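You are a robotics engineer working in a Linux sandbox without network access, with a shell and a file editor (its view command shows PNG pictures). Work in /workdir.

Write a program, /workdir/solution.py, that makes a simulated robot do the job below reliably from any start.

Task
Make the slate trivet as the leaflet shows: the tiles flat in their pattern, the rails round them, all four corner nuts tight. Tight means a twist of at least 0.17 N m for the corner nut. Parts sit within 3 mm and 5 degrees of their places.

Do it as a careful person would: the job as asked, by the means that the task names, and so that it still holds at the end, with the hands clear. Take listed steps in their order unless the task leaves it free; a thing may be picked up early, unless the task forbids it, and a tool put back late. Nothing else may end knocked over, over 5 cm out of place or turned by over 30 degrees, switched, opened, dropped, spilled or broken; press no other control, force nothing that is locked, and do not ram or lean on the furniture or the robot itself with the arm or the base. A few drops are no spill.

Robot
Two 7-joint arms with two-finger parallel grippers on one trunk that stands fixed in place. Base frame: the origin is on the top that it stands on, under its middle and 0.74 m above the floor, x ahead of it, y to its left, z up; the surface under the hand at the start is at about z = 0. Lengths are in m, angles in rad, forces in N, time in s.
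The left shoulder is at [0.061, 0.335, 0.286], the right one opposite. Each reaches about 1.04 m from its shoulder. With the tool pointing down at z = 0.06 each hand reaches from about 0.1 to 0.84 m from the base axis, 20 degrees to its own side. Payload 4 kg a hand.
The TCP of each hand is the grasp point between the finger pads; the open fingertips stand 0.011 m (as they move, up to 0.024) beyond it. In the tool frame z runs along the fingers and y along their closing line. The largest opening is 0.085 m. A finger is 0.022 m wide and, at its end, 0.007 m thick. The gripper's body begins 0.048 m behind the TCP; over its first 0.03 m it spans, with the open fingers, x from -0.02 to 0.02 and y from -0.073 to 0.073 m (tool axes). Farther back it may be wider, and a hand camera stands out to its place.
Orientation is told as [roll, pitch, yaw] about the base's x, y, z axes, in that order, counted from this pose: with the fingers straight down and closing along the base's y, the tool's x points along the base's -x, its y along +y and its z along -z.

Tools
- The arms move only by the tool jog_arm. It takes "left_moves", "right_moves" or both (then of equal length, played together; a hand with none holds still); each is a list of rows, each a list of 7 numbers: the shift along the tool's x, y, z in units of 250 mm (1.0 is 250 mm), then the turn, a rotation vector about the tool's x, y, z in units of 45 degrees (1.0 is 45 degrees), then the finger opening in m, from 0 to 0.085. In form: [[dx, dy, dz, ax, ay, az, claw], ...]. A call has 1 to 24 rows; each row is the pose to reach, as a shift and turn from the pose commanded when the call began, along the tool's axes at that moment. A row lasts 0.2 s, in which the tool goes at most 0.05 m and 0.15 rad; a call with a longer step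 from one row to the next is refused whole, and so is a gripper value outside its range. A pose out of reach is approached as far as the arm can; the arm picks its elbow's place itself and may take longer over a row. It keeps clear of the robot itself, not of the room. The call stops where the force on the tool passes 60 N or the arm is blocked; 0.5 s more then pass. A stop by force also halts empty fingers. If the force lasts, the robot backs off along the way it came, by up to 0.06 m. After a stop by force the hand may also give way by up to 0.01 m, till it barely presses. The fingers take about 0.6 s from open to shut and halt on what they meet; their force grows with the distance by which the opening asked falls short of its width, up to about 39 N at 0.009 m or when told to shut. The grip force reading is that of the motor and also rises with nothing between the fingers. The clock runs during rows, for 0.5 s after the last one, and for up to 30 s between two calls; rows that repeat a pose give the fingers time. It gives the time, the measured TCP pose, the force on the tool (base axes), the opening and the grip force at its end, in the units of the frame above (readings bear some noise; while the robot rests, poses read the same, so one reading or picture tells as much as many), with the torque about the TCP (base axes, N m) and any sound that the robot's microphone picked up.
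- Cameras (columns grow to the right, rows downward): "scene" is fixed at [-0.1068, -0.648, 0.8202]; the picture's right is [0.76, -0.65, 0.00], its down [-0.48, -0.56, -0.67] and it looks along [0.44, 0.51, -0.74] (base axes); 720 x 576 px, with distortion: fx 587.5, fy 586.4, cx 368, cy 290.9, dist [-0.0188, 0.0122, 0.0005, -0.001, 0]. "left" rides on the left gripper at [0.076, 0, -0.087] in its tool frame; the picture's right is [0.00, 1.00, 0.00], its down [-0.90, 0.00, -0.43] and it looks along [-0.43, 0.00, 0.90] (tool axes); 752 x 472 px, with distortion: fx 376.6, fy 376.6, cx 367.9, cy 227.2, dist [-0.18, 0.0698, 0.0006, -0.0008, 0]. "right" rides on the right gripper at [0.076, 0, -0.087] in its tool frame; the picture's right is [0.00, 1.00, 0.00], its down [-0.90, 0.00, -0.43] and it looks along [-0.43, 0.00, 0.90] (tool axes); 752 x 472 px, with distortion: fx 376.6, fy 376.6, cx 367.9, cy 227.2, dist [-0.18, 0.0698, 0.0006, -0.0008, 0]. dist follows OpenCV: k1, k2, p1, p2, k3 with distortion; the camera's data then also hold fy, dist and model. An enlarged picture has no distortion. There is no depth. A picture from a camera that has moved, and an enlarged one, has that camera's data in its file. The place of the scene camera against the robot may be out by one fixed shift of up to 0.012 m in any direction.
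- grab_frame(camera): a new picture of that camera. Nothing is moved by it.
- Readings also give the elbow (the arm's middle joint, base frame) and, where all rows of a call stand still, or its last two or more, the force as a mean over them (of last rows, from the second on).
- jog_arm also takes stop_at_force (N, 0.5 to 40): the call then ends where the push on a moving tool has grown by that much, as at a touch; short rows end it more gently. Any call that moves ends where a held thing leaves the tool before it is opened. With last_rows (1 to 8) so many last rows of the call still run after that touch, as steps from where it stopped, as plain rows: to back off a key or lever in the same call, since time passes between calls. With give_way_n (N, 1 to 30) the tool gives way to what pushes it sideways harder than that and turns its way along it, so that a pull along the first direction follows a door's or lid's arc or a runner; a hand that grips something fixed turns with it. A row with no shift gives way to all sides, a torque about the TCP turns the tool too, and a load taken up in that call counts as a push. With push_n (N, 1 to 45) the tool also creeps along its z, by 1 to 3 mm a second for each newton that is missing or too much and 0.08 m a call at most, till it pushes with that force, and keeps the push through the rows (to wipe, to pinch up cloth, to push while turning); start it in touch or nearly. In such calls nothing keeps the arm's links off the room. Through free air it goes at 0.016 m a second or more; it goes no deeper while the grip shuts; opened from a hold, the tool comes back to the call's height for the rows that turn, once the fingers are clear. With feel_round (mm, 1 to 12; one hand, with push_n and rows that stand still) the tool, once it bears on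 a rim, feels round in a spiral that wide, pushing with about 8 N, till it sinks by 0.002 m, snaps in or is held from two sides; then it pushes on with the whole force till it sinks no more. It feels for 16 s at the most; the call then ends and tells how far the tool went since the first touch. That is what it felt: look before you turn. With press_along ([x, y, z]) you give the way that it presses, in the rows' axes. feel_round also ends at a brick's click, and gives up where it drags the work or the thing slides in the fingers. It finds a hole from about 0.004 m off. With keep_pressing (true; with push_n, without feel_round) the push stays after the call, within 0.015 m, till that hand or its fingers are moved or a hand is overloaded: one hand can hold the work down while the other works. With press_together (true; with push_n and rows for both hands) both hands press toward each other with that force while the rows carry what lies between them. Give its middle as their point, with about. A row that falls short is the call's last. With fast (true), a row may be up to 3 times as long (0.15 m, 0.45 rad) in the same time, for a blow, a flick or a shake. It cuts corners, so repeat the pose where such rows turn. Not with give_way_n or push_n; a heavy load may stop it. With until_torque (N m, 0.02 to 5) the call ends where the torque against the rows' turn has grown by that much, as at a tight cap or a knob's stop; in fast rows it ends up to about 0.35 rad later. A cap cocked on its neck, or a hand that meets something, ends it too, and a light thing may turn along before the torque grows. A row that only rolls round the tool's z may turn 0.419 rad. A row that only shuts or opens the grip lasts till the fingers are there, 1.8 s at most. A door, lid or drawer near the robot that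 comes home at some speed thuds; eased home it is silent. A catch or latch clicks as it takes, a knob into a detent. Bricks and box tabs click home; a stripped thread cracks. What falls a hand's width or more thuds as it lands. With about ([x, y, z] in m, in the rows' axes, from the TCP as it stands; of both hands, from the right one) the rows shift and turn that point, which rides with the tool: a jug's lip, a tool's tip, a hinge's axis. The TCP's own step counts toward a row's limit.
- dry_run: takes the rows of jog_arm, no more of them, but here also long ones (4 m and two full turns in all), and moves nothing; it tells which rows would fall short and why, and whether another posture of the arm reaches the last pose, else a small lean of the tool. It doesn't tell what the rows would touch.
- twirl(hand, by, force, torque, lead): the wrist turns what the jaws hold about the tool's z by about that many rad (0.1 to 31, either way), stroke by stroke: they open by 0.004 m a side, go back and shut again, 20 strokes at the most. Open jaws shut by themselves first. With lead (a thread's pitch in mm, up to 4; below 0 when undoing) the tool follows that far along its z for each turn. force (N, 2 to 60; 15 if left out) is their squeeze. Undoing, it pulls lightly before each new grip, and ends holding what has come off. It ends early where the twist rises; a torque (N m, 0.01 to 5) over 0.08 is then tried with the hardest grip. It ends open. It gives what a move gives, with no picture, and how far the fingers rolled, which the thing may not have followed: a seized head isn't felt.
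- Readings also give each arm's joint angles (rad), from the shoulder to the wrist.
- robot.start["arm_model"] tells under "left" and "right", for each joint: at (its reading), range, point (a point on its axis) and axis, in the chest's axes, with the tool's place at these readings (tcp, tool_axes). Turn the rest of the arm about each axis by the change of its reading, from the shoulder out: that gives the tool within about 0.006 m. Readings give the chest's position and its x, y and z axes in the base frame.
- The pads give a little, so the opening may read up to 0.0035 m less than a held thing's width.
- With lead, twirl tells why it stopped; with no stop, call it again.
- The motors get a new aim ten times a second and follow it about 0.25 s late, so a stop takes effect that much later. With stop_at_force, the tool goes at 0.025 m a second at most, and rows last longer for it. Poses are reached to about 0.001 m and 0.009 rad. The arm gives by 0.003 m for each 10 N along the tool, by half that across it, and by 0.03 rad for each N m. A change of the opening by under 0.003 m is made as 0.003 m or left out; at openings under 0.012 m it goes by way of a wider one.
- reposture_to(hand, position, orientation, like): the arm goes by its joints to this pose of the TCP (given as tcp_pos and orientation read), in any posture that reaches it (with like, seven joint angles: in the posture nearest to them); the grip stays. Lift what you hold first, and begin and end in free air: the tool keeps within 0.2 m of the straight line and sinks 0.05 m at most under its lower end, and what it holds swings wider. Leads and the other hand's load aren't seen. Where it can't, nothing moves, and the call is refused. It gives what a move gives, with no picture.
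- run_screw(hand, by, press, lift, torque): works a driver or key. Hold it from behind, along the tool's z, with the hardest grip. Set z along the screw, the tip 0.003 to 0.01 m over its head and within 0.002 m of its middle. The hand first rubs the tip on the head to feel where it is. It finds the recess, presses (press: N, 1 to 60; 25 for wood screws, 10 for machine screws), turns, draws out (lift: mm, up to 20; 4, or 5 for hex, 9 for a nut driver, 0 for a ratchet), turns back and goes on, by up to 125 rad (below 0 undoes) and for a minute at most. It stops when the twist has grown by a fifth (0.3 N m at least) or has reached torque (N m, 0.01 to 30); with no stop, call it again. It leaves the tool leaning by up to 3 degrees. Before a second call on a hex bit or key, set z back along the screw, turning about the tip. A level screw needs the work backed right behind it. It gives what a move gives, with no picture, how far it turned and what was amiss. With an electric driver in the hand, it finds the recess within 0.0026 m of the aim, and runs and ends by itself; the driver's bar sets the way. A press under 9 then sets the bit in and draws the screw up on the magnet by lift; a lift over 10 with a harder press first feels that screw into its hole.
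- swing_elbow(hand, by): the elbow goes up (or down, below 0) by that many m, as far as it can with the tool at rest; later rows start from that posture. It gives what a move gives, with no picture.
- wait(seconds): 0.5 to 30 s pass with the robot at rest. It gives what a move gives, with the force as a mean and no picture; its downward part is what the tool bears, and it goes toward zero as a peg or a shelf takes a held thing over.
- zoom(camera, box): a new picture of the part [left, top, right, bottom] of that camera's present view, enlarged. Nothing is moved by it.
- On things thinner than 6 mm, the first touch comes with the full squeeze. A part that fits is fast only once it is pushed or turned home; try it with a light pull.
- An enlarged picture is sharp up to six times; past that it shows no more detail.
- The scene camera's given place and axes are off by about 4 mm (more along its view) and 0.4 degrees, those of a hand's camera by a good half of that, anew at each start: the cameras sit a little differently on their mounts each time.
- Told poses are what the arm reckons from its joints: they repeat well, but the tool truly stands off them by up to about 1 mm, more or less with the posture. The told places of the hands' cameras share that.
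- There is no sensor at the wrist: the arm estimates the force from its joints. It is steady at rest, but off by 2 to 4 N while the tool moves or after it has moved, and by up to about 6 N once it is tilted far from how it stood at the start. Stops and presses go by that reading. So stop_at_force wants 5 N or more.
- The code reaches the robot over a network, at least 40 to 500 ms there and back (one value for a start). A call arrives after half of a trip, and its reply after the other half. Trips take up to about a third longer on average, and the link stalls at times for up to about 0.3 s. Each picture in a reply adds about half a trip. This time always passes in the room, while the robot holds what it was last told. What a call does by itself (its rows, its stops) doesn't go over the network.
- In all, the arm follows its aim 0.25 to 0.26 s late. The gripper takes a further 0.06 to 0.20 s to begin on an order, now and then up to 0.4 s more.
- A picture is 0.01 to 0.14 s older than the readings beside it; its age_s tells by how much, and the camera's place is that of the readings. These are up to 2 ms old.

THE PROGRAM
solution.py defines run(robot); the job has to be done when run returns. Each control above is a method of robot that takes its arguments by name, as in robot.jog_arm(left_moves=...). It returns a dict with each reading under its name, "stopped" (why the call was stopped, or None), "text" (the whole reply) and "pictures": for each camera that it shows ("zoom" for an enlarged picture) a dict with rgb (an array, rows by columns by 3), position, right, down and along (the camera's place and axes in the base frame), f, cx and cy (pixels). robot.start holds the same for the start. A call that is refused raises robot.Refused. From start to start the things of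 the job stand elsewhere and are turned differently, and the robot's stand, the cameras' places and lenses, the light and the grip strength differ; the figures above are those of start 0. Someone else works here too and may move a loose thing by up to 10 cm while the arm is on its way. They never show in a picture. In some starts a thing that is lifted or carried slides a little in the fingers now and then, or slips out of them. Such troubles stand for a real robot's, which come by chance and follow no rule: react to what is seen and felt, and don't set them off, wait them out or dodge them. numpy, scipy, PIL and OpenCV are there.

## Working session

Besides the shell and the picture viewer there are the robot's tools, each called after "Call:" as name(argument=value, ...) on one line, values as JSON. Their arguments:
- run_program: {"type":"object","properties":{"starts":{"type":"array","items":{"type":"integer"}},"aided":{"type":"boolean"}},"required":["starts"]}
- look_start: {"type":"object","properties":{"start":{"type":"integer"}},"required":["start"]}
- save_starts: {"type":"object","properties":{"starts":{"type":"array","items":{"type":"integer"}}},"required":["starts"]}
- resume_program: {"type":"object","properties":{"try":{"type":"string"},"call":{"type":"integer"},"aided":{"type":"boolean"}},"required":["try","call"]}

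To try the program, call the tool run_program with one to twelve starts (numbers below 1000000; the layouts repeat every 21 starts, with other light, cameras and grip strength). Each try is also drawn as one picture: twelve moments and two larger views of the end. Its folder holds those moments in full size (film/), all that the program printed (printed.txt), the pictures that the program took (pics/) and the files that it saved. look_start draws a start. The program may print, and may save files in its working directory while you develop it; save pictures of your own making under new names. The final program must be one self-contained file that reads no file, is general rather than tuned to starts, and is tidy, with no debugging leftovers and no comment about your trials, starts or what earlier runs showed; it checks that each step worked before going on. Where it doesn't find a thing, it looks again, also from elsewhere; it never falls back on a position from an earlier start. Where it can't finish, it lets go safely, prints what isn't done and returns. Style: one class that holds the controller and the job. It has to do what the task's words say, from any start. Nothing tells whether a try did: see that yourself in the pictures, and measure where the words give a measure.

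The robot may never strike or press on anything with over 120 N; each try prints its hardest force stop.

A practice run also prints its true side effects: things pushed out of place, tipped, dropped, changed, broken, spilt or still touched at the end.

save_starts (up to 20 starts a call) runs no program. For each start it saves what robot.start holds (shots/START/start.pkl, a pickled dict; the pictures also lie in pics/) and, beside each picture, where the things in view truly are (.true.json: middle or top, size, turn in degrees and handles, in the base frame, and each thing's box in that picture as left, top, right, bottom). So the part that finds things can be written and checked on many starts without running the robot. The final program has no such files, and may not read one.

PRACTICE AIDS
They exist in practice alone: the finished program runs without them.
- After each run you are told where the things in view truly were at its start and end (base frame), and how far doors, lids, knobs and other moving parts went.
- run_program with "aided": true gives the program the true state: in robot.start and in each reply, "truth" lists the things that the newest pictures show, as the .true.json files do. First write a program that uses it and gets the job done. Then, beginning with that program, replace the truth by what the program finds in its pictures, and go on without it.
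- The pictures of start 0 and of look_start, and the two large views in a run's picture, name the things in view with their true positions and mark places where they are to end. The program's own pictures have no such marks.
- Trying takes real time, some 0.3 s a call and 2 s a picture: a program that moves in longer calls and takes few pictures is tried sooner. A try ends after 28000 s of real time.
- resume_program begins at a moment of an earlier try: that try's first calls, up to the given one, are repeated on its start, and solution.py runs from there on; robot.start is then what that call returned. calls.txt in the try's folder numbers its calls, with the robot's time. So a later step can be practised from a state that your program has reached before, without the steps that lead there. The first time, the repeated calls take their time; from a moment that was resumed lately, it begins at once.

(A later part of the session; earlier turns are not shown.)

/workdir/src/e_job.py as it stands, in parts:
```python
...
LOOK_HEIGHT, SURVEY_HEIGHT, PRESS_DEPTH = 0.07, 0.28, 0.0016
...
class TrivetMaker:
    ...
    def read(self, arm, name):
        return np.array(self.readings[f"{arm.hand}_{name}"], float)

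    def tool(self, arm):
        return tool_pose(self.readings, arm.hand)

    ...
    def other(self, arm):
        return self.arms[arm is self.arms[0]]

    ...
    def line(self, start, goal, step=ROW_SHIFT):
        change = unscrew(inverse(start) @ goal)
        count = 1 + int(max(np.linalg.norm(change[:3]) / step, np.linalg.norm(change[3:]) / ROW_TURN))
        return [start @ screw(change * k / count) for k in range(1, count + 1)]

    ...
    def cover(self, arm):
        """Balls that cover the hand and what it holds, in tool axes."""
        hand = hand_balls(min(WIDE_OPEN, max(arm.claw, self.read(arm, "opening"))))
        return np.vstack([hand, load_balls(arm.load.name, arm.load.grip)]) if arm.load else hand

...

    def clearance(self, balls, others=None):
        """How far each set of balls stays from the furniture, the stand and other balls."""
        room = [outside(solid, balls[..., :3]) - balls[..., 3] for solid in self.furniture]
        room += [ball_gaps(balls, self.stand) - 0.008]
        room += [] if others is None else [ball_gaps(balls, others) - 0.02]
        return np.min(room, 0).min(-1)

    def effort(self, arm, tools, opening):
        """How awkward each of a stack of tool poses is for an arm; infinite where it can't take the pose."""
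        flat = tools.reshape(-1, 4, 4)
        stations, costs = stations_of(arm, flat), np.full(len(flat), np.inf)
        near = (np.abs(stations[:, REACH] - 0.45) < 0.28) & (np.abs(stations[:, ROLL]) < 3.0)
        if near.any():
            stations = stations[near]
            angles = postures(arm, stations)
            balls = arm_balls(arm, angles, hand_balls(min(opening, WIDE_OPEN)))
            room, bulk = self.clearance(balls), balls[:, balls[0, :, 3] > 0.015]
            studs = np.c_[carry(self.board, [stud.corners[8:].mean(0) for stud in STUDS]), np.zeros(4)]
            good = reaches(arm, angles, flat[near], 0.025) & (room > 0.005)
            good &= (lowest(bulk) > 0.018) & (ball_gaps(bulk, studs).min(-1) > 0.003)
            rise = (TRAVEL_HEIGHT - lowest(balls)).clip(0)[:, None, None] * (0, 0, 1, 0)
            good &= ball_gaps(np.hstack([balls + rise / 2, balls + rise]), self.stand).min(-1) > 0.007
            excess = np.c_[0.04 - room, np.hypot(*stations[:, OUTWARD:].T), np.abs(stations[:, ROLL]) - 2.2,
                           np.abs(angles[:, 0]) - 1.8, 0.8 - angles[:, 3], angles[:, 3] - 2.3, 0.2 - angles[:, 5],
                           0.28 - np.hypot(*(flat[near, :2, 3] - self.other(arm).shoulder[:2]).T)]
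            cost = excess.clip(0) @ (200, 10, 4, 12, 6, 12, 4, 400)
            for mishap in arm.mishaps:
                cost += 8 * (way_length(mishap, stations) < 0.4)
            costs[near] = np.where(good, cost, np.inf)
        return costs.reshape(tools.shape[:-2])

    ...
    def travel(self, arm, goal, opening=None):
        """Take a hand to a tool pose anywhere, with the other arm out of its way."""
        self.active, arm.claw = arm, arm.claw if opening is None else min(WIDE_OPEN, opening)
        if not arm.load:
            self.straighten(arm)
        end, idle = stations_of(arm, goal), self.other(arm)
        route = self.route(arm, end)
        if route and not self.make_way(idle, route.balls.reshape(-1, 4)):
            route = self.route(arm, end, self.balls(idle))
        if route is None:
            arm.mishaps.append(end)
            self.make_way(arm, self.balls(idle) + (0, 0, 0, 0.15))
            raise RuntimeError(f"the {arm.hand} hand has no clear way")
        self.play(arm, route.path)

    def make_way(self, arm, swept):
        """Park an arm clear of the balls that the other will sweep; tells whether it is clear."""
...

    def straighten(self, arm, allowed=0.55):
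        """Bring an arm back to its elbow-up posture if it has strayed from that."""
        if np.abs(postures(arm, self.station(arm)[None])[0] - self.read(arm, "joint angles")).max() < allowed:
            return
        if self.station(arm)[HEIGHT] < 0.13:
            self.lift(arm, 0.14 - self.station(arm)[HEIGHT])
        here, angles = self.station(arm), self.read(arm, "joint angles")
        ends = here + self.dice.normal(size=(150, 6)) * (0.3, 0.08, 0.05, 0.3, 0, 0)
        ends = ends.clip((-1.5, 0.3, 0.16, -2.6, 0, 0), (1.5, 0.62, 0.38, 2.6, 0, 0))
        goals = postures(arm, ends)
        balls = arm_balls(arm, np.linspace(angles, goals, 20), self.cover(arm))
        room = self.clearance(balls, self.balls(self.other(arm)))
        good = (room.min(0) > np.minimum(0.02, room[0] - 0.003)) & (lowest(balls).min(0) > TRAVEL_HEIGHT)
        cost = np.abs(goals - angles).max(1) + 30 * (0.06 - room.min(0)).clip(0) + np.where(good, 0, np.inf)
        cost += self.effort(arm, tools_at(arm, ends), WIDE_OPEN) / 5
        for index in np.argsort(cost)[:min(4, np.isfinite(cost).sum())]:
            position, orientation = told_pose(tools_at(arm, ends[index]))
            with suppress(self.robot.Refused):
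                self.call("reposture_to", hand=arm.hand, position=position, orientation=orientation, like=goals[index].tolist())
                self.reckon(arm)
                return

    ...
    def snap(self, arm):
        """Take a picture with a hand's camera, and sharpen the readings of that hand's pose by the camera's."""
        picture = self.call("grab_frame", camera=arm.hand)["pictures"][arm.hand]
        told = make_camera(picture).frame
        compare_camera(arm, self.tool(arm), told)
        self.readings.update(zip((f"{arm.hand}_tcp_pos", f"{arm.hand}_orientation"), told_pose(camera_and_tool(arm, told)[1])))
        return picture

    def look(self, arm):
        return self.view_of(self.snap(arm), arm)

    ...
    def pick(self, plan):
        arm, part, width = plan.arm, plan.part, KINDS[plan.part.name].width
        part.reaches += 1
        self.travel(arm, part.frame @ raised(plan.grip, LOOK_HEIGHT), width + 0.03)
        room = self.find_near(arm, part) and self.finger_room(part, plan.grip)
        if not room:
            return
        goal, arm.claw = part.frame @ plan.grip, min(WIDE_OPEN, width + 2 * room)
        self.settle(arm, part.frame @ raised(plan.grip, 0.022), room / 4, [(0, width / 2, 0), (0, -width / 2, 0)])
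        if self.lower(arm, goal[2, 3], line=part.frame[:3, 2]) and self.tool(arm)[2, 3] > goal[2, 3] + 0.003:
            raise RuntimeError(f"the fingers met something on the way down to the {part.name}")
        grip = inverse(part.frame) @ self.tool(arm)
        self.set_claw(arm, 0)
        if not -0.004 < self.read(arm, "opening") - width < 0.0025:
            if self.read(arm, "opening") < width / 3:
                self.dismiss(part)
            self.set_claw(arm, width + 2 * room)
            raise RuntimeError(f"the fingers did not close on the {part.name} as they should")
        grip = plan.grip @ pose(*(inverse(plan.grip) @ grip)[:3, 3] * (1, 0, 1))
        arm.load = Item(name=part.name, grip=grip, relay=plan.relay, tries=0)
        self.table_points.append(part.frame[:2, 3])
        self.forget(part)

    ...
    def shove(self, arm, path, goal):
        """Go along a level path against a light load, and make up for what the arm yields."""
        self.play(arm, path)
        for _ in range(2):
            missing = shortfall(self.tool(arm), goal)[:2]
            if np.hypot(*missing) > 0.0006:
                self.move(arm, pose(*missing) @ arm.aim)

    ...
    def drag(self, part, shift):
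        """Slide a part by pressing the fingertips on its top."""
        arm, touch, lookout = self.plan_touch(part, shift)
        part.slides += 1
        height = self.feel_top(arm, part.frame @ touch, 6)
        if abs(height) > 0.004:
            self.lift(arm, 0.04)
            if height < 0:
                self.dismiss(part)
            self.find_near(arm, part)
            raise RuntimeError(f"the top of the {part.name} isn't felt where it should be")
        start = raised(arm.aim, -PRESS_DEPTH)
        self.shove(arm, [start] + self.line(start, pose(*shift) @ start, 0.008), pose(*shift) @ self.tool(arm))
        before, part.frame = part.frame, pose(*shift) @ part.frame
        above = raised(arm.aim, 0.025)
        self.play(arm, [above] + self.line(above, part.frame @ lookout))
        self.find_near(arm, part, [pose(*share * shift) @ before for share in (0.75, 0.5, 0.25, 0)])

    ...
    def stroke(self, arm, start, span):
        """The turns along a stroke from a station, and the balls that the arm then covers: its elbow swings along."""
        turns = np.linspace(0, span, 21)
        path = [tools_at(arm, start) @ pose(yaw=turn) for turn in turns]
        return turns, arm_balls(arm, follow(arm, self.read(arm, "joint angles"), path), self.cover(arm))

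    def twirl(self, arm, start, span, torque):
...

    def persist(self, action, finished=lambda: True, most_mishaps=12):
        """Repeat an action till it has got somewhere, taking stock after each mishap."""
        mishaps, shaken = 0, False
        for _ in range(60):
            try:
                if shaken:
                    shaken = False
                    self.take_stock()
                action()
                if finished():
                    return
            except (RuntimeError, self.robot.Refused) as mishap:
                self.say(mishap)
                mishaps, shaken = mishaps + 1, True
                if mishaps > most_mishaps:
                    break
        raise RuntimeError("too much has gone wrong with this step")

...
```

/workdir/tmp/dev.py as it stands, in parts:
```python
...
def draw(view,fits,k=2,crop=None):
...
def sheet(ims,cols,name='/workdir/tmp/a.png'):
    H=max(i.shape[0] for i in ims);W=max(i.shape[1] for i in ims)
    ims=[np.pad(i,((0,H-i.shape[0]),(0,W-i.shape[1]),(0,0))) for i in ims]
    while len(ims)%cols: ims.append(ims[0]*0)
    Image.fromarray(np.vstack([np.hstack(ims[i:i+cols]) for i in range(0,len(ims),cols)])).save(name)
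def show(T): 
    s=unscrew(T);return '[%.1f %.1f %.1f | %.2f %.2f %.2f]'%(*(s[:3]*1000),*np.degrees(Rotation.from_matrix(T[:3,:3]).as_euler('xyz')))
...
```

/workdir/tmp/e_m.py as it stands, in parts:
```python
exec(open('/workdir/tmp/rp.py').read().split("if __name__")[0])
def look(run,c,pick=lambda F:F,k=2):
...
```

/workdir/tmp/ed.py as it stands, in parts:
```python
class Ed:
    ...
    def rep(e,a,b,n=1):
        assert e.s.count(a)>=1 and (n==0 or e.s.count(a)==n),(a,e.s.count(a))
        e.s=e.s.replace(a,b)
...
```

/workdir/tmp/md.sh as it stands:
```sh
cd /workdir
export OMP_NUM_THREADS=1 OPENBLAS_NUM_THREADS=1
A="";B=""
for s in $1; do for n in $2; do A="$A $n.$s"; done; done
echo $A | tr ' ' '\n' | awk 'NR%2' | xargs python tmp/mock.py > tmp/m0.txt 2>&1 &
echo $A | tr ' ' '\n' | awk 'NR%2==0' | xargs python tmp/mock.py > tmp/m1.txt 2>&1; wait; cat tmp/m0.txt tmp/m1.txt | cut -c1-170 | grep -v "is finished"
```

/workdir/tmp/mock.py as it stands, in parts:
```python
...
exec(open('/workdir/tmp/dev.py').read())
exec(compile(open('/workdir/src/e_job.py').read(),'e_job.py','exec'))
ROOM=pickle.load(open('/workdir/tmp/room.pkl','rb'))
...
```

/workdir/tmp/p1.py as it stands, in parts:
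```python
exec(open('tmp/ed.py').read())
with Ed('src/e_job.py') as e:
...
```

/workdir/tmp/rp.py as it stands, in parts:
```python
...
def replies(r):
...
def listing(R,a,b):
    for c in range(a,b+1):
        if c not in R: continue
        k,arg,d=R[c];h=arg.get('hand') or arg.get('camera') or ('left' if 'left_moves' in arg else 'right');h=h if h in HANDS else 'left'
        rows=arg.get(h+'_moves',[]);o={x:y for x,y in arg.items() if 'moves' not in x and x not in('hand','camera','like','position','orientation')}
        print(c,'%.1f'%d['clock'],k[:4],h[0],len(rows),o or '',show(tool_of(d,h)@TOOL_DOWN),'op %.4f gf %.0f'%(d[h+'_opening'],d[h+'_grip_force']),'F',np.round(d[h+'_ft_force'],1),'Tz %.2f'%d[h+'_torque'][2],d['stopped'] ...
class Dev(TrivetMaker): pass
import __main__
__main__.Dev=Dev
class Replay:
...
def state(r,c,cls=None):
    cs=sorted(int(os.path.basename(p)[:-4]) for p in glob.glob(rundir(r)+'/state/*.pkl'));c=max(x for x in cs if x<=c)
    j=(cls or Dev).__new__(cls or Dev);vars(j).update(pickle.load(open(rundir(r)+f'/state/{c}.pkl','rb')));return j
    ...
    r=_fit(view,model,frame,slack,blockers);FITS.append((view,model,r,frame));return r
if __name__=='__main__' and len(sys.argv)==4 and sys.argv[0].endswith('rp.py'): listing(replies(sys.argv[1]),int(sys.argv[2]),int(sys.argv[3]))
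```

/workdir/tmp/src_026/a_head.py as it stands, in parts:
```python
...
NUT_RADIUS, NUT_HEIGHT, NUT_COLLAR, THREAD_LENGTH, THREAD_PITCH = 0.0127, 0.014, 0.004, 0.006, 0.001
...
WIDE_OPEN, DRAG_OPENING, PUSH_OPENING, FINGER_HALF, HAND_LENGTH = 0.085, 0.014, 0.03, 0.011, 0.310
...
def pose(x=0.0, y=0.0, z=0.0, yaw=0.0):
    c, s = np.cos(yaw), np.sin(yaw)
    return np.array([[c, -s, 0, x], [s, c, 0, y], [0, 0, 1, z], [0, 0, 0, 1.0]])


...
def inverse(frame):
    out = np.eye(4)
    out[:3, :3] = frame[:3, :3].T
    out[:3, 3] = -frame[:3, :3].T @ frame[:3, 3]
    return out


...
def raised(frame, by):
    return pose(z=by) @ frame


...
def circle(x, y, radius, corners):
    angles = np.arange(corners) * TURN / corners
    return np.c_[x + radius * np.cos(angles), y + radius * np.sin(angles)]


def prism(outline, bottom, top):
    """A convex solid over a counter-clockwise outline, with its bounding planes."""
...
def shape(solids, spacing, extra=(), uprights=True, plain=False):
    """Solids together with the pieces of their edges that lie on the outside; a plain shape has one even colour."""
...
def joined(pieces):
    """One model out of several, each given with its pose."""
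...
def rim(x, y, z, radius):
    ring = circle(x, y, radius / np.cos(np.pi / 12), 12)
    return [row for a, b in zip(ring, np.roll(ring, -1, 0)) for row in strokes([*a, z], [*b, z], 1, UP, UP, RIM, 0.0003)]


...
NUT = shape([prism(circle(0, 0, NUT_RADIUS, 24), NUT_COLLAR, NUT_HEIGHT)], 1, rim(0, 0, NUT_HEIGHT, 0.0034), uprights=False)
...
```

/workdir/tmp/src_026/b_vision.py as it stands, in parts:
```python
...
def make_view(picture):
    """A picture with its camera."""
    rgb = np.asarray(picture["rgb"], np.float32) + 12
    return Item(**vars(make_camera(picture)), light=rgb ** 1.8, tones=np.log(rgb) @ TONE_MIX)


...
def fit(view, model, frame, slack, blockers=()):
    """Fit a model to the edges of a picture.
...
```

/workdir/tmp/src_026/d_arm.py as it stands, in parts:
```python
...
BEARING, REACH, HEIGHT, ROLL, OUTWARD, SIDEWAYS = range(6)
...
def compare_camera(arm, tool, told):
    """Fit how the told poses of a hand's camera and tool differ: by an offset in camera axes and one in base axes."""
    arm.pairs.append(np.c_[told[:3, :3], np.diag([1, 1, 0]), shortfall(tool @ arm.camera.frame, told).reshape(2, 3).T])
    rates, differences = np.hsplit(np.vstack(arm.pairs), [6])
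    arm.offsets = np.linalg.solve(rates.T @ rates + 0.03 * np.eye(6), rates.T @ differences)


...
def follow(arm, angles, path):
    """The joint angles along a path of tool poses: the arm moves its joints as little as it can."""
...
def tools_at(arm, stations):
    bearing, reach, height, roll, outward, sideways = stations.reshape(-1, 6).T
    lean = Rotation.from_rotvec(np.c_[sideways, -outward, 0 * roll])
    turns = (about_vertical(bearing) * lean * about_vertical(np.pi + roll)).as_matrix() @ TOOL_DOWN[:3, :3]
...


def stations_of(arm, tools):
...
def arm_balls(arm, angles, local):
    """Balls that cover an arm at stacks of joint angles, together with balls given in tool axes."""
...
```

View /workdir/tmp/a.png

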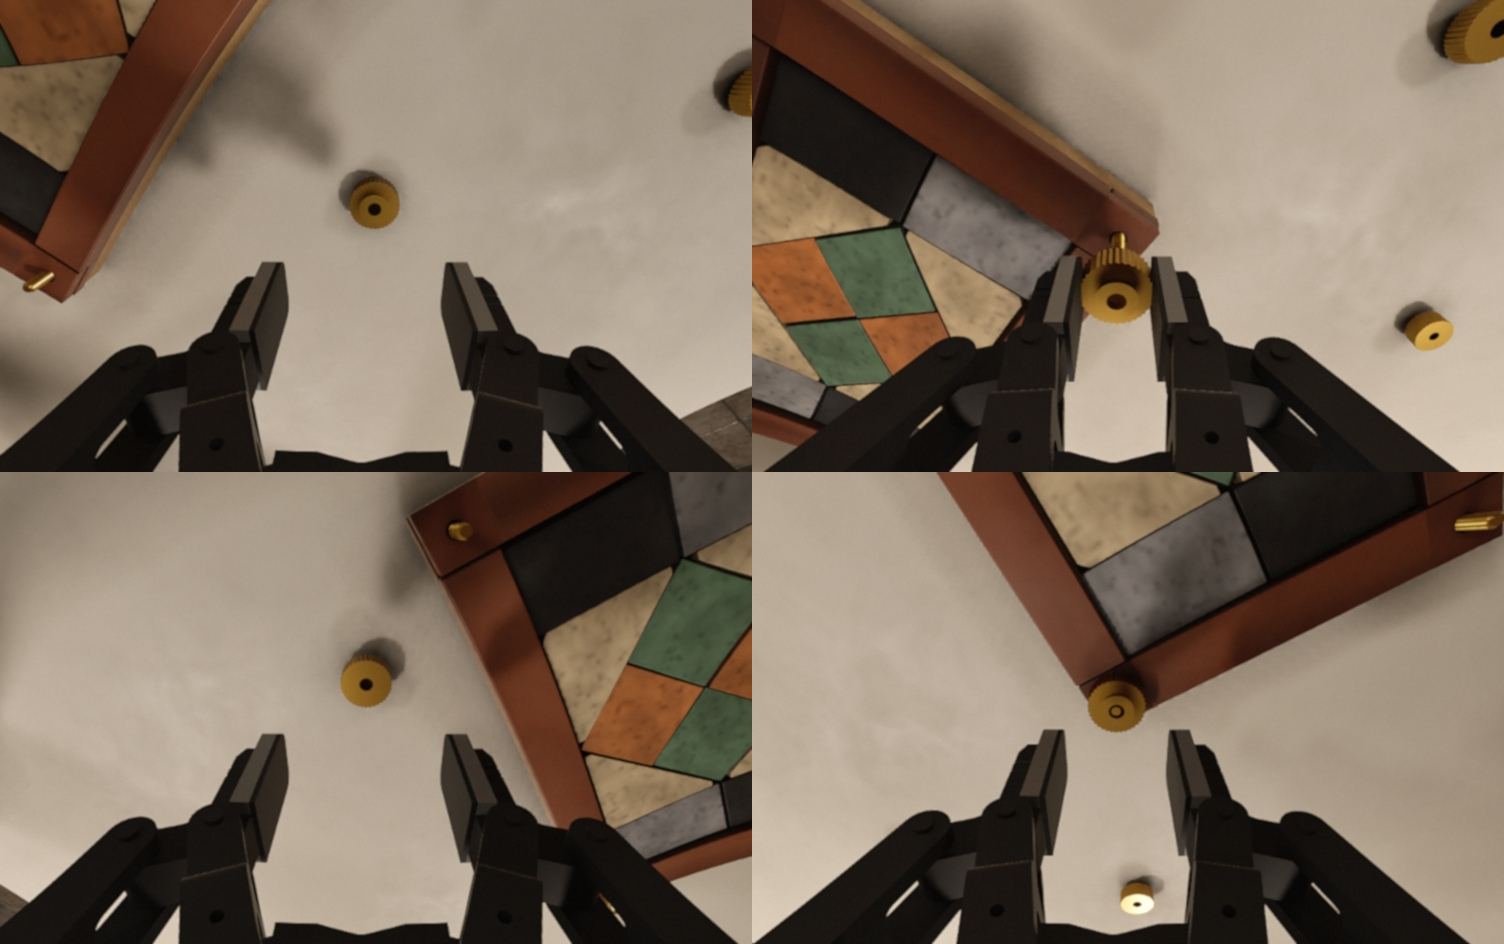

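```bash
cd /workdir; cat tmp/ed.py; ls runs | tail -40; ls -d runs/*/state | wc -l; df -h . | tail -1
python - <<'E'
exec(open('tmp/ed.py').read())
with Ed('src/e_job.py') as e:
    e.rep('''    def clearance(self, balls, others=None):''','''    def sweep(self, arm, path):
        """The balls that an arm covers at each pose of a path from where it is: its elbow swings along."""
        return arm_balls(arm, follow(arm, self.read(arm, "joint angles"), path), self.cover(arm))

    def clearance(self, balls, others=None):''')
    e.rep('''    def straighten(self, arm, allowed=0.55):''','''    def clear_path(self, arm, path):
        """Make sure that an arm has room to follow a path of tool poses."""
        balls = self.sweep(arm, path)
        if self.clearance(balls).min() < -0.012 or not self.make_way(self.other(arm), balls.reshape(-1, 4)):
            arm.mishaps.append(stations_of(arm, path[-1]))
            raise RuntimeError(f"the {arm.hand} arm has no room to go on")

    def straighten(self, arm, allowed=0.55):''')
    e.rep('''        if route is None:
            arm.mishaps.append(end)
            self.make_way(arm, self.balls(idle) + (0, 0, 0, 0.15))
''','''        if route is None:
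            arm.mishaps.append(end)
            self.make_way(arm, self.balls(idle) + (0, 0, 0, 0.15))
            self.straighten(arm, 0.55 if arm.load else 0)
''')
    e.rep('''                           0.28 - np.hypot(*(flat[near, :2, 3] - self.other(arm).shoulder[:2]).T)]
            cost = excess.clip(0) @ (200, 10, 4, 12, 6, 12, 4, 400)''','''                           stations[:, REACH] - 0.7, 0.28 - np.hypot(*(flat[near, :2, 3] - self.other(arm).shoulder[:2]).T)]
            cost = excess.clip(0) @ (200, 10, 4, 12, 6, 12, 4, 500, 400)''')
    e.rep('''        goal, arm.claw = part.frame @ plan.grip, min(WIDE_OPEN, width + 2 * room)
''','''        goal, arm.claw = part.frame @ plan.grip, min(WIDE_OPEN, width + 2 * room)
        self.clear_path(arm, self.line(arm.aim, goal))
''')
    e.rep('''        start = raised(arm.aim, -PRESS_DEPTH)
        self.shove(arm, [start] + self.line(start, pose(*shift) @ start, 0.008), pose(*shift) @ self.tool(arm))
''','''        start = raised(arm.aim, -PRESS_DEPTH)
        path = [start] + self.line(start, pose(*shift) @ start, 0.008)
        self.clear_path(arm, path)
        self.shove(arm, path, pose(*shift) @ self.tool(arm))
''')
    e.rep('''        """The turns along a stroke from a station, and the balls that the arm then covers: its elbow swings along."""
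        turns = np.linspace(0, span, 21)
        path = [tools_at(arm, start) @ pose(yaw=turn) for turn in turns]
        return turns, arm_balls(arm, follow(arm, self.read(arm, "joint angles"), path), self.cover(arm))
''','''        """The turns along a stroke from a station, and the balls that the arm then covers."""
        turns = np.linspace(0, span, 21)
        return turns, self.sweep(arm, [tools_at(arm, start) @ pose(yaw=turn) for turn in turns])
''')
    e.rep('most_mishaps=12','most_mishaps=24')
    e.rep('for _ in range(60):\n            try:','for _ in range(120):\n            try:')
E
time bash tmp/md.sh "1 4 5 2" "7 11 13 18"
```

```text
class Ed:
    def __init__(e,f): e.f='/workdir/'+f;e.s=open(e.f).read()
    def __enter__(e): return e
    def __exit__(e,t,*a):
        if t is None: open(e.f,'w').write(e.s)
    def rep(e,a,b,n=1):
        assert e.s.count(a)>=1 and (n==0 or e.s.count(a)==n),(a,e.s.count(a))
        e.s=e.s.replace(a,b)
    def between(e,a,b,new):
        i=e.s.index(a);j=e.s.index(b,i);e.s=e.s[:i]+new+e.s[j:]
009_start1
010_start1
011_start1
012_start1
013_start1
014_start1
015_start1
016_start1
017_start1
018_start1
019_start1
020_start3
020_start6
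021_start0
021_start11
021_start13
021_start15
021_start18
021_start2
021_start20
021_start4
021_start5
021_start7
021_start8
021_start9
022_start0
022_start20
022_start5
023_start23
023_start28
023_start30
023_start36
024_start23
025_start23
026_start26
026_start32
026_start34
026_start36
026_start39
026_start41
27
/dev/vda        252G  5.5G   76G   7% /
  250.6 s  the right hand has no clear way
  348.7 s  pre-drag beige tile [0.099 0.03 ] by [0.072 0.024 0.   ]
  360.3 s  the left hand has no clear way
  452.9 s  pre-drag grey tile [0.025 0.167] by [ 0.04  -0.088  0.   ]
  532.3 s  the right hand has no clear way
  544.0 s  pre-drag grey tile [-0.023 -0.105] by [-0.024  0.008  0.   ]
  637.5 s  pre-drag short rail [ 0.56 -0.24] by [ 0.016 -0.008  0.   ]
 1104.1 s  costly pick nut [0.0991 0.1403] 38 right [ 1.49  0.47  0.03  1.31 -0.    0.  ] relay False
 1335.1 s  relay nut
== start 7.1: clock 1565 cpu 48 calls 475 pics 108 repost 12 drags 16 minroom (-0.016, 357, -0.016)
  308.8 s  pre-drag beige tile [0.065 0.228] by [ 0.104 -0.024  0.   ]
  317.3 s  costly pick beige tile [0.169 0.204] 53 right [ 1.38  0.55  0.02 -1.06 -0.    0.  ] relay False
  404.5 s  pre-drag grey tile [0.2009 0.2759] by [ 0.096 -0.096  0.   ]
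  446.4 s  pre-drag grey tile [ 0.066 -0.073] by [0.12  0.008 0.   ]
  994.0 s  relay nut
 1237.7 s  relay nut
== start 13.1: clock 1482 cpu 25 calls 457 pics 106 repost 8 drags 16 minroom (0.009, 312, 0.009)
  228.4 s  costly pick green tile [0.025 0.167] 32 left [-1.46  0.3   0.03 -2.8  -0.47 -0.17] relay False
  414.5 s  pre-drag black tile [0.099 0.03 ] by [0.088 0.016 0.   ]
  498.9 s  the right hand has no clear way
  509.5 s  pre-drag grey tile [-0.023 -0.105] by [ 0.072 -0.048  0.   ]
  600.6 s  pre-drag short rail [ 0.56 -0.24] by [ 0.    -0.016  0.   ]
  875.3 s  the right hand has no clear way
 1312.6 s  relay nut
== start 7.4: clock 1538 cpu 40 calls 464 pics 104 repost 10 drags 15 minroom (-0.002, 509, -0.002)
  317.4 s  pre-drag beige tile [0.2009 0.2759] by [ 0.088 -0.104  0.   ]
  406.0 s  pre-drag black tile [0.065 0.228] by [ 0.04  -0.112  0.   ]
  489.9 s  costly pick grey tile [ 0.066 -0.073] 33 left [-1.42  0.46  0.03  0.75 -0.18 -0.17] relay False
 1011.8 s  costly pick nut [0.1581 0.1407] 31 right [ 1.37  0.48  0.03 -0.11 -0.    0.  ] relay False
 1246.5 s  relay nut
== start 13.4: clock 1484 cpu 28 calls 450 pics 101 repost 10 drags 14 minroom (-0.002, 505, -0.002)
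  222.7 s  pre-drag green tile [-0.023 -0.105] by [ 0.12  -0.088  0.   ]
  369.1 s  costly pick beige tile [0.025 0.167] 33 left [-2.16  0.3   0.03 -0.45 -0.45  0.22] relay False
  373.6 s  the left arm has no room to go on
  375.9 s  costly pick beige tile [0.025 0.167] 35 left [-2.16  0.3   0.03 -0.45 -0.45  0.22] relay False
  377.1 s  the left arm has no room to go on
  379.4 s  costly pick beige tile [0.025 0.167] 43 left [-2.16  0.3   0.03 -0.45 -0.45  0.22] relay False
  380.6 s  the left arm has no room to go on
  382.9 s  costly pick beige tile [0.025 0.167] 41 left [-2.16  0.3   0.03  2.69 -0.45  0.22] relay True
  395.5 s  relay beige tile
  397.0 s  the left hand has no clear way
  397.5 s  relay beige tile
  397.5 s  the left hand has no clear way
  398.0 s  relay beige tile
  538.2 s  pre-drag grey tile [0.099 0.03 ] by [0.104 0.    0.   ]
  616.6 s  pre-drag short rail [ 0.56 -0.24] by [ 0.    -0.016  0.   ]
  870.2 s  costly pick nut [0.1086 0.1282] 33 right [ 1.47  0.46  0.03  0.76 -0.    0.  ] relay False
 1106.5 s  relay nut
 1337.3 s  relay nut
== start 7.5: clock 1576 cpu 60 calls 493 pics 111 repost 11 drags 17 minroom (-0.003, 380, -0.003)
  366.1 s  pre-drag black tile [0.065 0.228] by [-0.024 -0.048  0.   ]
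  379.5 s  costly pick black tile [0.041 0.18 ] 38 left [-2.23  0.26  0.03 -0.53 -0.43  0.25] relay False
  379.5 s  the left hand has no clear way
  381.5 s  costly pick black tile [0.041 0.18 ] 41 left [-2.23  0.26  0.03 -0.53 -0.43  0.25] relay False
  381.5 s  the left hand has no clear way
  382.0 s  costly pick black tile [0.041 0.18 ] 41 left [-2.23  0.26  0.03  2.62 -0.43  0.25] relay False
  382.0 s  the left hand has no clear way
  382.5 s  costly pick black tile [0.041 0.18 ] 49 left [-2.23  0.26  0.03 -0.53 -0.43  0.25] relay False
  382.5 s  the left hand has no clear way
  383.0 s  the left hand has no clear way
  383.5 s  costly pick black tile [0.041 0.18 ] 49 left [-2.23  0.26  0.03  2.62 -0.43  0.25] relay False
  383.5 s  the left hand has no clear way
  384.0 s  costly pick black tile [0.041 0.18 ] 57 left [-2.23  0.26  0.03 -0.53 -0.43  0.25] relay False
  384.0 s  the left hand has no clear way
  384.5 s  costly pick black tile [0.041 0.18 ] 57 left [-2.23  0.26  0.03  2.62 -0.43  0.25] relay False
  384.5 s  the left hand has no clear way
  385.0 s  costly pick black tile [0.041 0.18 ] 64 right [ 1.61  0.51  0.02  1.92 -0.    0.  ] relay False
  417.2 s  the left hand has no clear way
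  469.5 s  pre-drag grey tile [ 0.066 -0.073] by [0.12 0.   0.  ]
 1212.4 s  costly pick nut [0.1353 0.1604] 42 right [ 1.42  0.5   0.03  2.12 -0.    0.  ] relay False
== start 13.5: clock 1442 cpu 42 calls 445 pics 98 repost 8 drags 13 minroom (0.008, 375, 0.008)
  145.5 s  pre-drag orange tile [0.099 0.03 ] by [0.064 0.024 0.   ]
  203.9 s  the right hand has no clear way
  228.6 s  the right hand has no clear way
  331.5 s  costly pick beige tile [-0.023 -0.105] 33 left [-1.66  0.51  0.03  0.47 -0.22 -0.11] relay False
  373.0 s  pre-drag black tile [0.025 0.167] by [ 0.12 -0.08  0.  ]
  427.5 s  pre-drag black tile [ 0.0587 -0.1732] by [0.096 0.088 0.   ]
  558.9 s  pre-drag short rail [ 0.56 -0.24] by [ 0.    -0.016  0.   ]
 1236.5 s  costly pick nut [ 0.2077 -0.2117] 43 left [-1.3   0.56  0.03 -0.18 -0.    0.  ] relay False
== start 7.2: clock 1464 cpu 41 calls 443 pics 98 repost 7 drags 15 minroom (0.003, 146, 0.003)
  189.6 s  pre-drag green tile [0.065 0.228] by [ 0.04 -0.04  0.  ]
  378.1 s  pre-drag black tile [0.2009 0.2759] by [ 0.088 -0.064  0.   ]
  393.5 s  pre-drag black tile [0.2889 0.2119] by [-0.072 -0.072  0.   ]
  976.9 s  costly pick nut [0.0967 0.1373] 37 right [ 1.49  0.47  0.03  1.7  -0.    0.  ] relay False
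 1194.8 s  costly pick nut [0.1882 0.1892] 40 right [ 1.33  0.53  0.03  2.15 -0.    0.  ] relay False
== start 13.2: clock 1425 cpu 21 calls 436 pics 98 repost 7 drags 14 minroom (-0.013, 324, -0.013)
  411.2 s  pre-drag black tile [ 0.929 -0.26 ] by [-0.12  -0.112  0.   ]
 1226.5 s  relay nut
== start 11.1: clock 1458 cpu 22 calls 443 pics 98 repost 8 drags 13 minroom (-0.008, 6, -0.008)
  281.5 s  costly pick beige tile [0.1246 0.1403] 38 right [ 1.44  0.48  0.02 -0.71 -0.    0.  ] relay True
  292.5 s  relay beige tile
  469.5 s  relay short rail
 1162.5 s  relay nut
== start 18.1: clock 1397 cpu 14 calls 432 pics 99 repost 4 drags 14 minroom (-0.012, 0, -0.012)
  201.1 s  relay green tile
== start 11.4: clock 1410 cpu 16 calls 424 pics 94 repost 4 drags 12 minroom (-0.008, 9, -0.008)
  281.1 s  pre-drag beige tile [ 0.067 -0.163] by [0.088 0.096 0.   ]
  350.2 s  costly pick black tile [ 0.1247 -0.0059] 37 right [ 1.24  0.55  0.03  2.95 -0.79  0.15] relay True
  363.9 s  relay black tile
  505.1 s  relay short rail
  977.6 s  relay nut
 1210.6 s  relay nut
== start 18.4: clock 1445 cpu 18 calls 451 pics 106 repost 2 drags 17 minroom (-0.012, 0, -0.012)
  301.4 s  pre-drag beige tile [ 0.929 -0.26 ] by [-0.12   0.072  0.   ]
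  312.1 s  costly pick beige tile [ 0.809 -0.188] 33 right [-0.01  0.72  0.03 -1.69  0.06  0.5 ] relay False
== start 11.5: clock 1385 cpu 15 calls 414 pics 93 repost 4 drags 12 minroom (-0.008, 5, -0.008)
  440.6 s  relay short rail
== start 18.5: clock 1343 cpu 12 calls 410 pics 92 repost 2 drags 12 minroom (-0.012, 0, -0.012)
  321.2 s  pre-drag beige tile [ 0.929 -0.26 ] by [-0.12  -0.008  0.   ]
 1007.1 s  costly pick nut [0.2473 0.2373] 39 right [ 1.25  0.6   0.03  0.68 -0.    0.  ] relay False
 1244.8 s  relay nut
== start 11.2: clock 1471 cpu 31 calls 446 pics 103 repost 9 drags 13 minroom (-0.008, 6, -0.008)
  173.9 s  costly pick green tile [ 0.067 -0.163] 30 right [ 0.61  0.29  0.02  2.53 -0.65  0.46] relay True
  190.5 s  relay green tile
  317.8 s  the left hand has no clear way
  319.5 s  the left hand has no clear way
  320.0 s  the left hand has no clear way
  320.5 s  the left hand has no clear way
  509.1 s  relay short rail
  977.7 s  relay nut
 1211.3 s  relay nut
== start 18.2: clock 1439 cpu 29 calls 456 pics 105 repost 3 drags 16 minroom (-0.012, 0, -0.012)
real	5m6.276s
user	7m27.371s
sys	0m13.445s
```

```bash
cd /workdir; cat > tmp/e_nut.py <<'E'
exec(open('/workdir/tmp/rp.py').read().split("if __name__")[0])
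out=[]
class Got(BaseException): pass
for d in sorted(glob.glob('runs/02[1-9]_*/state')):
    run='%d_%s'%(int(d.split('/')[1][:3]),d.split('/')[1].split('start')[1])
    try: R=replies(run)
    except Exception as e: print(run,e);continue
    for f in sorted(glob.glob(d+'/*.pkl'),key=lambda p:int(os.path.basename(p)[:-4])):
        c=int(os.path.basename(f)[:-4])
        try: j=state(run,c)
        except Exception as e: print(run,'state',e);break
        arm=next((a for a in j.arms if a.load and a.load.name=='nut'),None)
        if arm is None: continue
        k=next((k for k in range(c+1,c+12) if k in R and R[k][0]=='grab_frame' and R[k][1]['camera']==arm.hand),None)
        if k is None or R[k][2][arm.hand+'_opening']<0.02 or R[k][2][arm.hand+'_opening']>0.027: continue
        try:
            j.readings.update(R[k-1][2]);j.robot=Replay(R,k-1);v=j.look(arm)
        except BaseException as e: print(run,c,'look',repr(e));continue
        out.append(dict(run=run,call=k,file=R[k][2]['pictures'][arm.hand]['file'],frame=v.frame,tool=j.tool(arm),grip=arm.load.grip,blocked=np.packbits(v.blocked),tint=v.tint,pic={a:b for a,b in R[k][2]['pictures'][arm.hand].items()}))
    print(run,len(out),flush=True)
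pickle.dump(out,open('tmp/nuts.pkl','wb'))
E
time python tmp/e_nut.py
```

```text
21_0 529 look AttributeError("'types.SimpleNamespace' object has no attribute 'pairs'")
21_0 576 look AttributeError("'types.SimpleNamespace' object has no attribute 'pairs'")
21_0 619 look AttributeError("'types.SimpleNamespace' object has no attribute 'pairs'")
21_0 664 look AttributeError("'types.SimpleNamespace' object has no attribute 'pairs'")
21_0 677 look AttributeError("'types.SimpleNamespace' object has no attribute 'pairs'")
21_0 0
21_11 0
21_13 0
21_15 418 look AttributeError("'types.SimpleNamespace' object has no attribute 'pairs'")
21_15 462 look AttributeError("'types.SimpleNamespace' object has no attribute 'pairs'")
21_15 493 look AttributeError("'types.SimpleNamespace' object has no attribute 'pairs'")
21_15 505 look AttributeError("'types.SimpleNamespace' object has no attribute 'pairs'")
21_15 517 look AttributeError("'types.SimpleNamespace' object has no attribute 'pairs'")
21_15 529 look AttributeError("'types.SimpleNamespace' object has no attribute 'pairs'")
21_15 541 look AttributeError("'types.SimpleNamespace' object has no attribute 'pairs'")
21_15 553 look AttributeError("'types.SimpleNamespace' object has no attribute 'pairs'")
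21_15 563 look AttributeError("'types.SimpleNamespace' object has no attribute 'pairs'")
21_15 575 look AttributeError("'types.SimpleNamespace' object has no attribute 'pairs'")
21_15 587 look AttributeError("'types.SimpleNamespace' object has no attribute 'pairs'")
21_15 599 look AttributeError("'types.SimpleNamespace' object has no attribute 'pairs'")
21_15 611 look AttributeError("'types.SimpleNamespace' object has no attribute 'pairs'")
21_15 623 look AttributeError("'types.SimpleNamespace' object has no attribute 'pairs'")
21_15 630 look AttributeError("'types.SimpleNamespace' object has no attribute 'pairs'")
21_15 642 look AttributeError("'types.SimpleNamespace' object has no attribute 'pairs'")
21_15 0
21_18 401 look AttributeError("'types.SimpleNamespace' object has no attribute 'pairs'")
21_18 446 look AttributeError("'types.SimpleNamespace' object has no attribute 'pairs'")
21_18 494 look AttributeError("'types.SimpleNamespace' object has no attribute 'pairs'")
21_18 541 look AttributeError("'types.SimpleNamespace' object has no attribute 'pairs'")
21_18 553 look AttributeError("'types.SimpleNamespace' object has no attribute 'pairs'")
21_18 0
21_2 0
21_20 431 look AttributeError("'types.SimpleNamespace' object has no attribute 'pairs'")
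21_20 479 look AttributeError("'types.SimpleNamespace' object has no attribute 'pairs'")
21_20 525 look AttributeError("'types.SimpleNamespace' object has no attribute 'pairs'")
21_20 571 look AttributeError("'types.SimpleNamespace' object has no attribute 'pairs'")
21_20 0
21_4 0
21_5 589 look AttributeError("'types.SimpleNamespace' object has no attribute 'pairs'")
21_5 637 look AttributeError("'types.SimpleNamespace' object has no attribute 'pairs'")
21_5 683 look AttributeError("'types.SimpleNamespace' object has no attribute 'pairs'")
21_5 763 look AttributeError("'types.SimpleNamespace' object has no attribute 'pairs'")
21_5 776 look AttributeError("'types.SimpleNamespace' object has no attribute 'pairs'")
21_5 0
21_7 0
21_8 0
21_9 0
23_23 0
23_28 5
23_30 10
23_36 10
24_23 [Errno 2] No such file or directory: '/workdir/runs/024_start23/replies.pkl'
25_23 14
26_26 19
26_32 24
26_34 24
26_36 28
26_39 33
26_41 40
real	0m5.756s
user	0m3.666s
sys	0m0.902s
```

```bash
cd /workdir; python - <<'E'
s=open('tmp/e_nut.py').read()
s=s.replace("""        try:
            j.readings""","""        if not hasattr(arm,'pairs'): arm.pairs=[];arm.offsets=None;compare_camera(arm,np.eye(4),arm.camera.frame)
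        try:
            j.readings""")
open('tmp/e_nut.py','w').write(s)
E
python tmp/e_nut.py | tail -30
cat > tmp/e_nut2.py <<'E'
exec(open('/workdir/tmp/rp.py').read().split("if __name__")[0])
D=pickle.load(open('tmp/nuts.pkl','rb'))
def vw(d):
    v=make_view({**d['pic'],'rgb':np.array(Image.open(d['file']).convert('RGB'))});v.frame=d['frame'];v.tint=d['tint'];v.blocked=np.unpackbits(d['blocked']).reshape(v.blocked.shape);return v
if __name__=='__main__' and sys.argv[0].endswith('e_nut2.py'):
    ims=[]
    for d in D:
        v=vw(d);im=cv2.resize(v.rgb[225:345,315:425].astype(np.uint8),None,fx=1.3,fy=1.3);cv2.putText(im,f"{d['run']} {d['call']}",(2,12),0,.45,(0,255,0));ims.append(im)
    sheet(ims,11)
E
python tmp/e_nut2.py
```

```text
Traceback (most recent call last):
  File "/workdir/tmp/e_nut.py", line 16, in <module>
    if not hasattr(arm,'pairs'): arm.pairs=[];arm.offsets=None;compare_camera(arm,np.eye(4),arm.camera.frame)
                                                                                            ^^^^^^^^^^
AttributeError: 'types.SimpleNamespace' object has no attribute 'camera'
```

View /workdir/tmp/a.png

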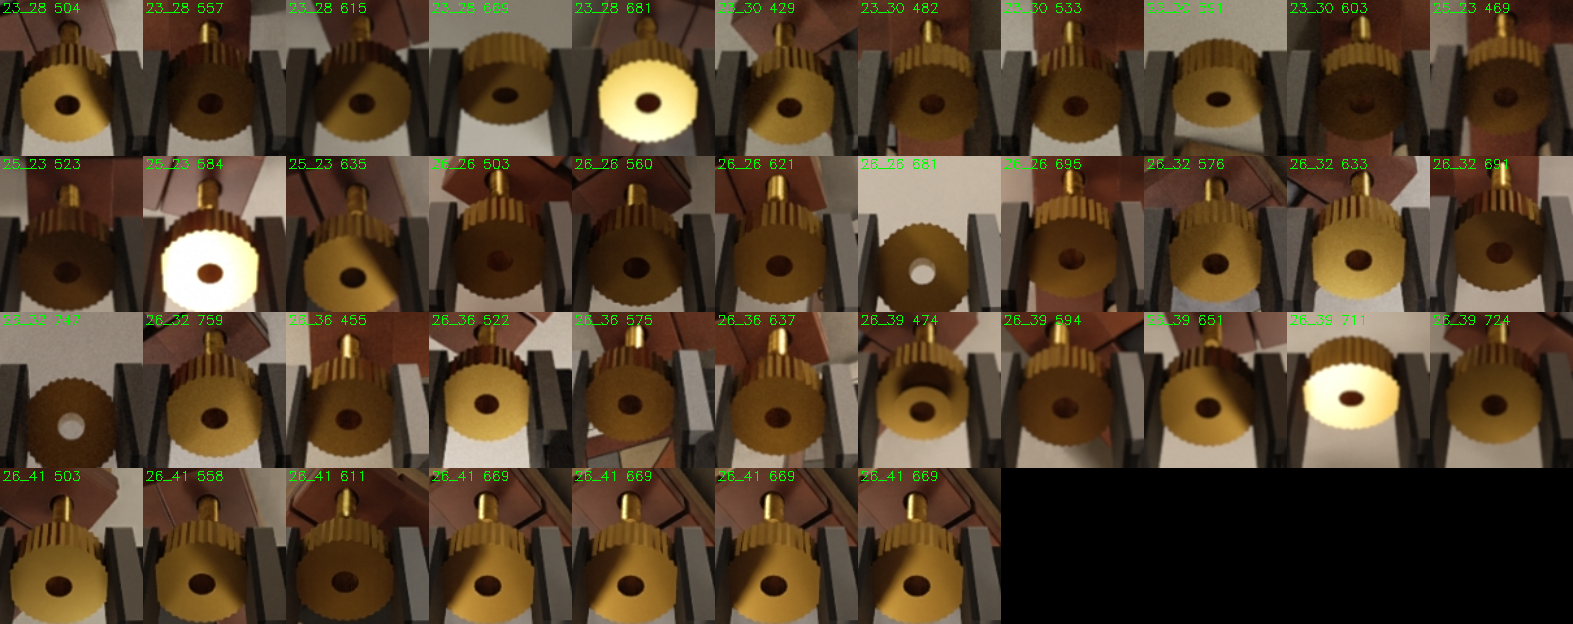

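```bash
cd /workdir; cat > tmp/e_nut3.py <<'E'
exec(open('/workdir/tmp/e_nut2.py').read().split("if __name__=='__main__' and sys")[0])
def up(h,c,r): return shape([prism(circle(0,0,NUT_RADIUS,24),0,h),prism(circle(0,0,r,16),h,h+c)],1,rim(0,0,h+c,0.003),uprights=False)
ims=[]
for d in D:
    if (d['run'],d['call']) in (('26_39',474),('26_39',651)):
        v=vw(d);v.blocked0=v.blocked
        for m in (NUT,up(.01,.004,.007),up(.008,.006,.007)):
            model=joined([(m,inverse(d['grip']))]);r=fit(v,model,d['tool'],(.004,.0007,.004,.002,.02,0));r=fit(v,model,r.frame,(0.0015, 0.0006, 0.001, 0.002, 0.006, 0))
            print(d['call'],r.share,r.support,r.seen,show(inverse(d['tool'])@r.frame))
            ims.append(draw(v,[r],5,(320,230,420,335)))
sheet(ims,3)
E
python tmp/e_nut3.py
```

```text
474 0.7692307692307693 0.5919661726228168 26 [-1.4 0.9 3.0 | -0.01 0.07 0.00]
474 0.8285714285714286 0.5791915074245065 35 [-1.2 1.0 -1.3 | -0.01 0.17 0.00]
474 0.6176470588235294 0.4238249561876263 34 [0.3 1.1 -3.2 | -0.00 -1.13 -0.00]
651 1.0 0.8513974022981964 26 [0.2 1.0 -0.7 | -0.01 0.29 -0.00]
651 0.6 0.4878120602607931 35 [0.2 1.0 -4.8 | -0.01 0.27 0.00]
651 0.47058823529411764 0.4090014825038082 34 [3.0 1.1 -9.7 | -0.01 -0.42 0.00]
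```

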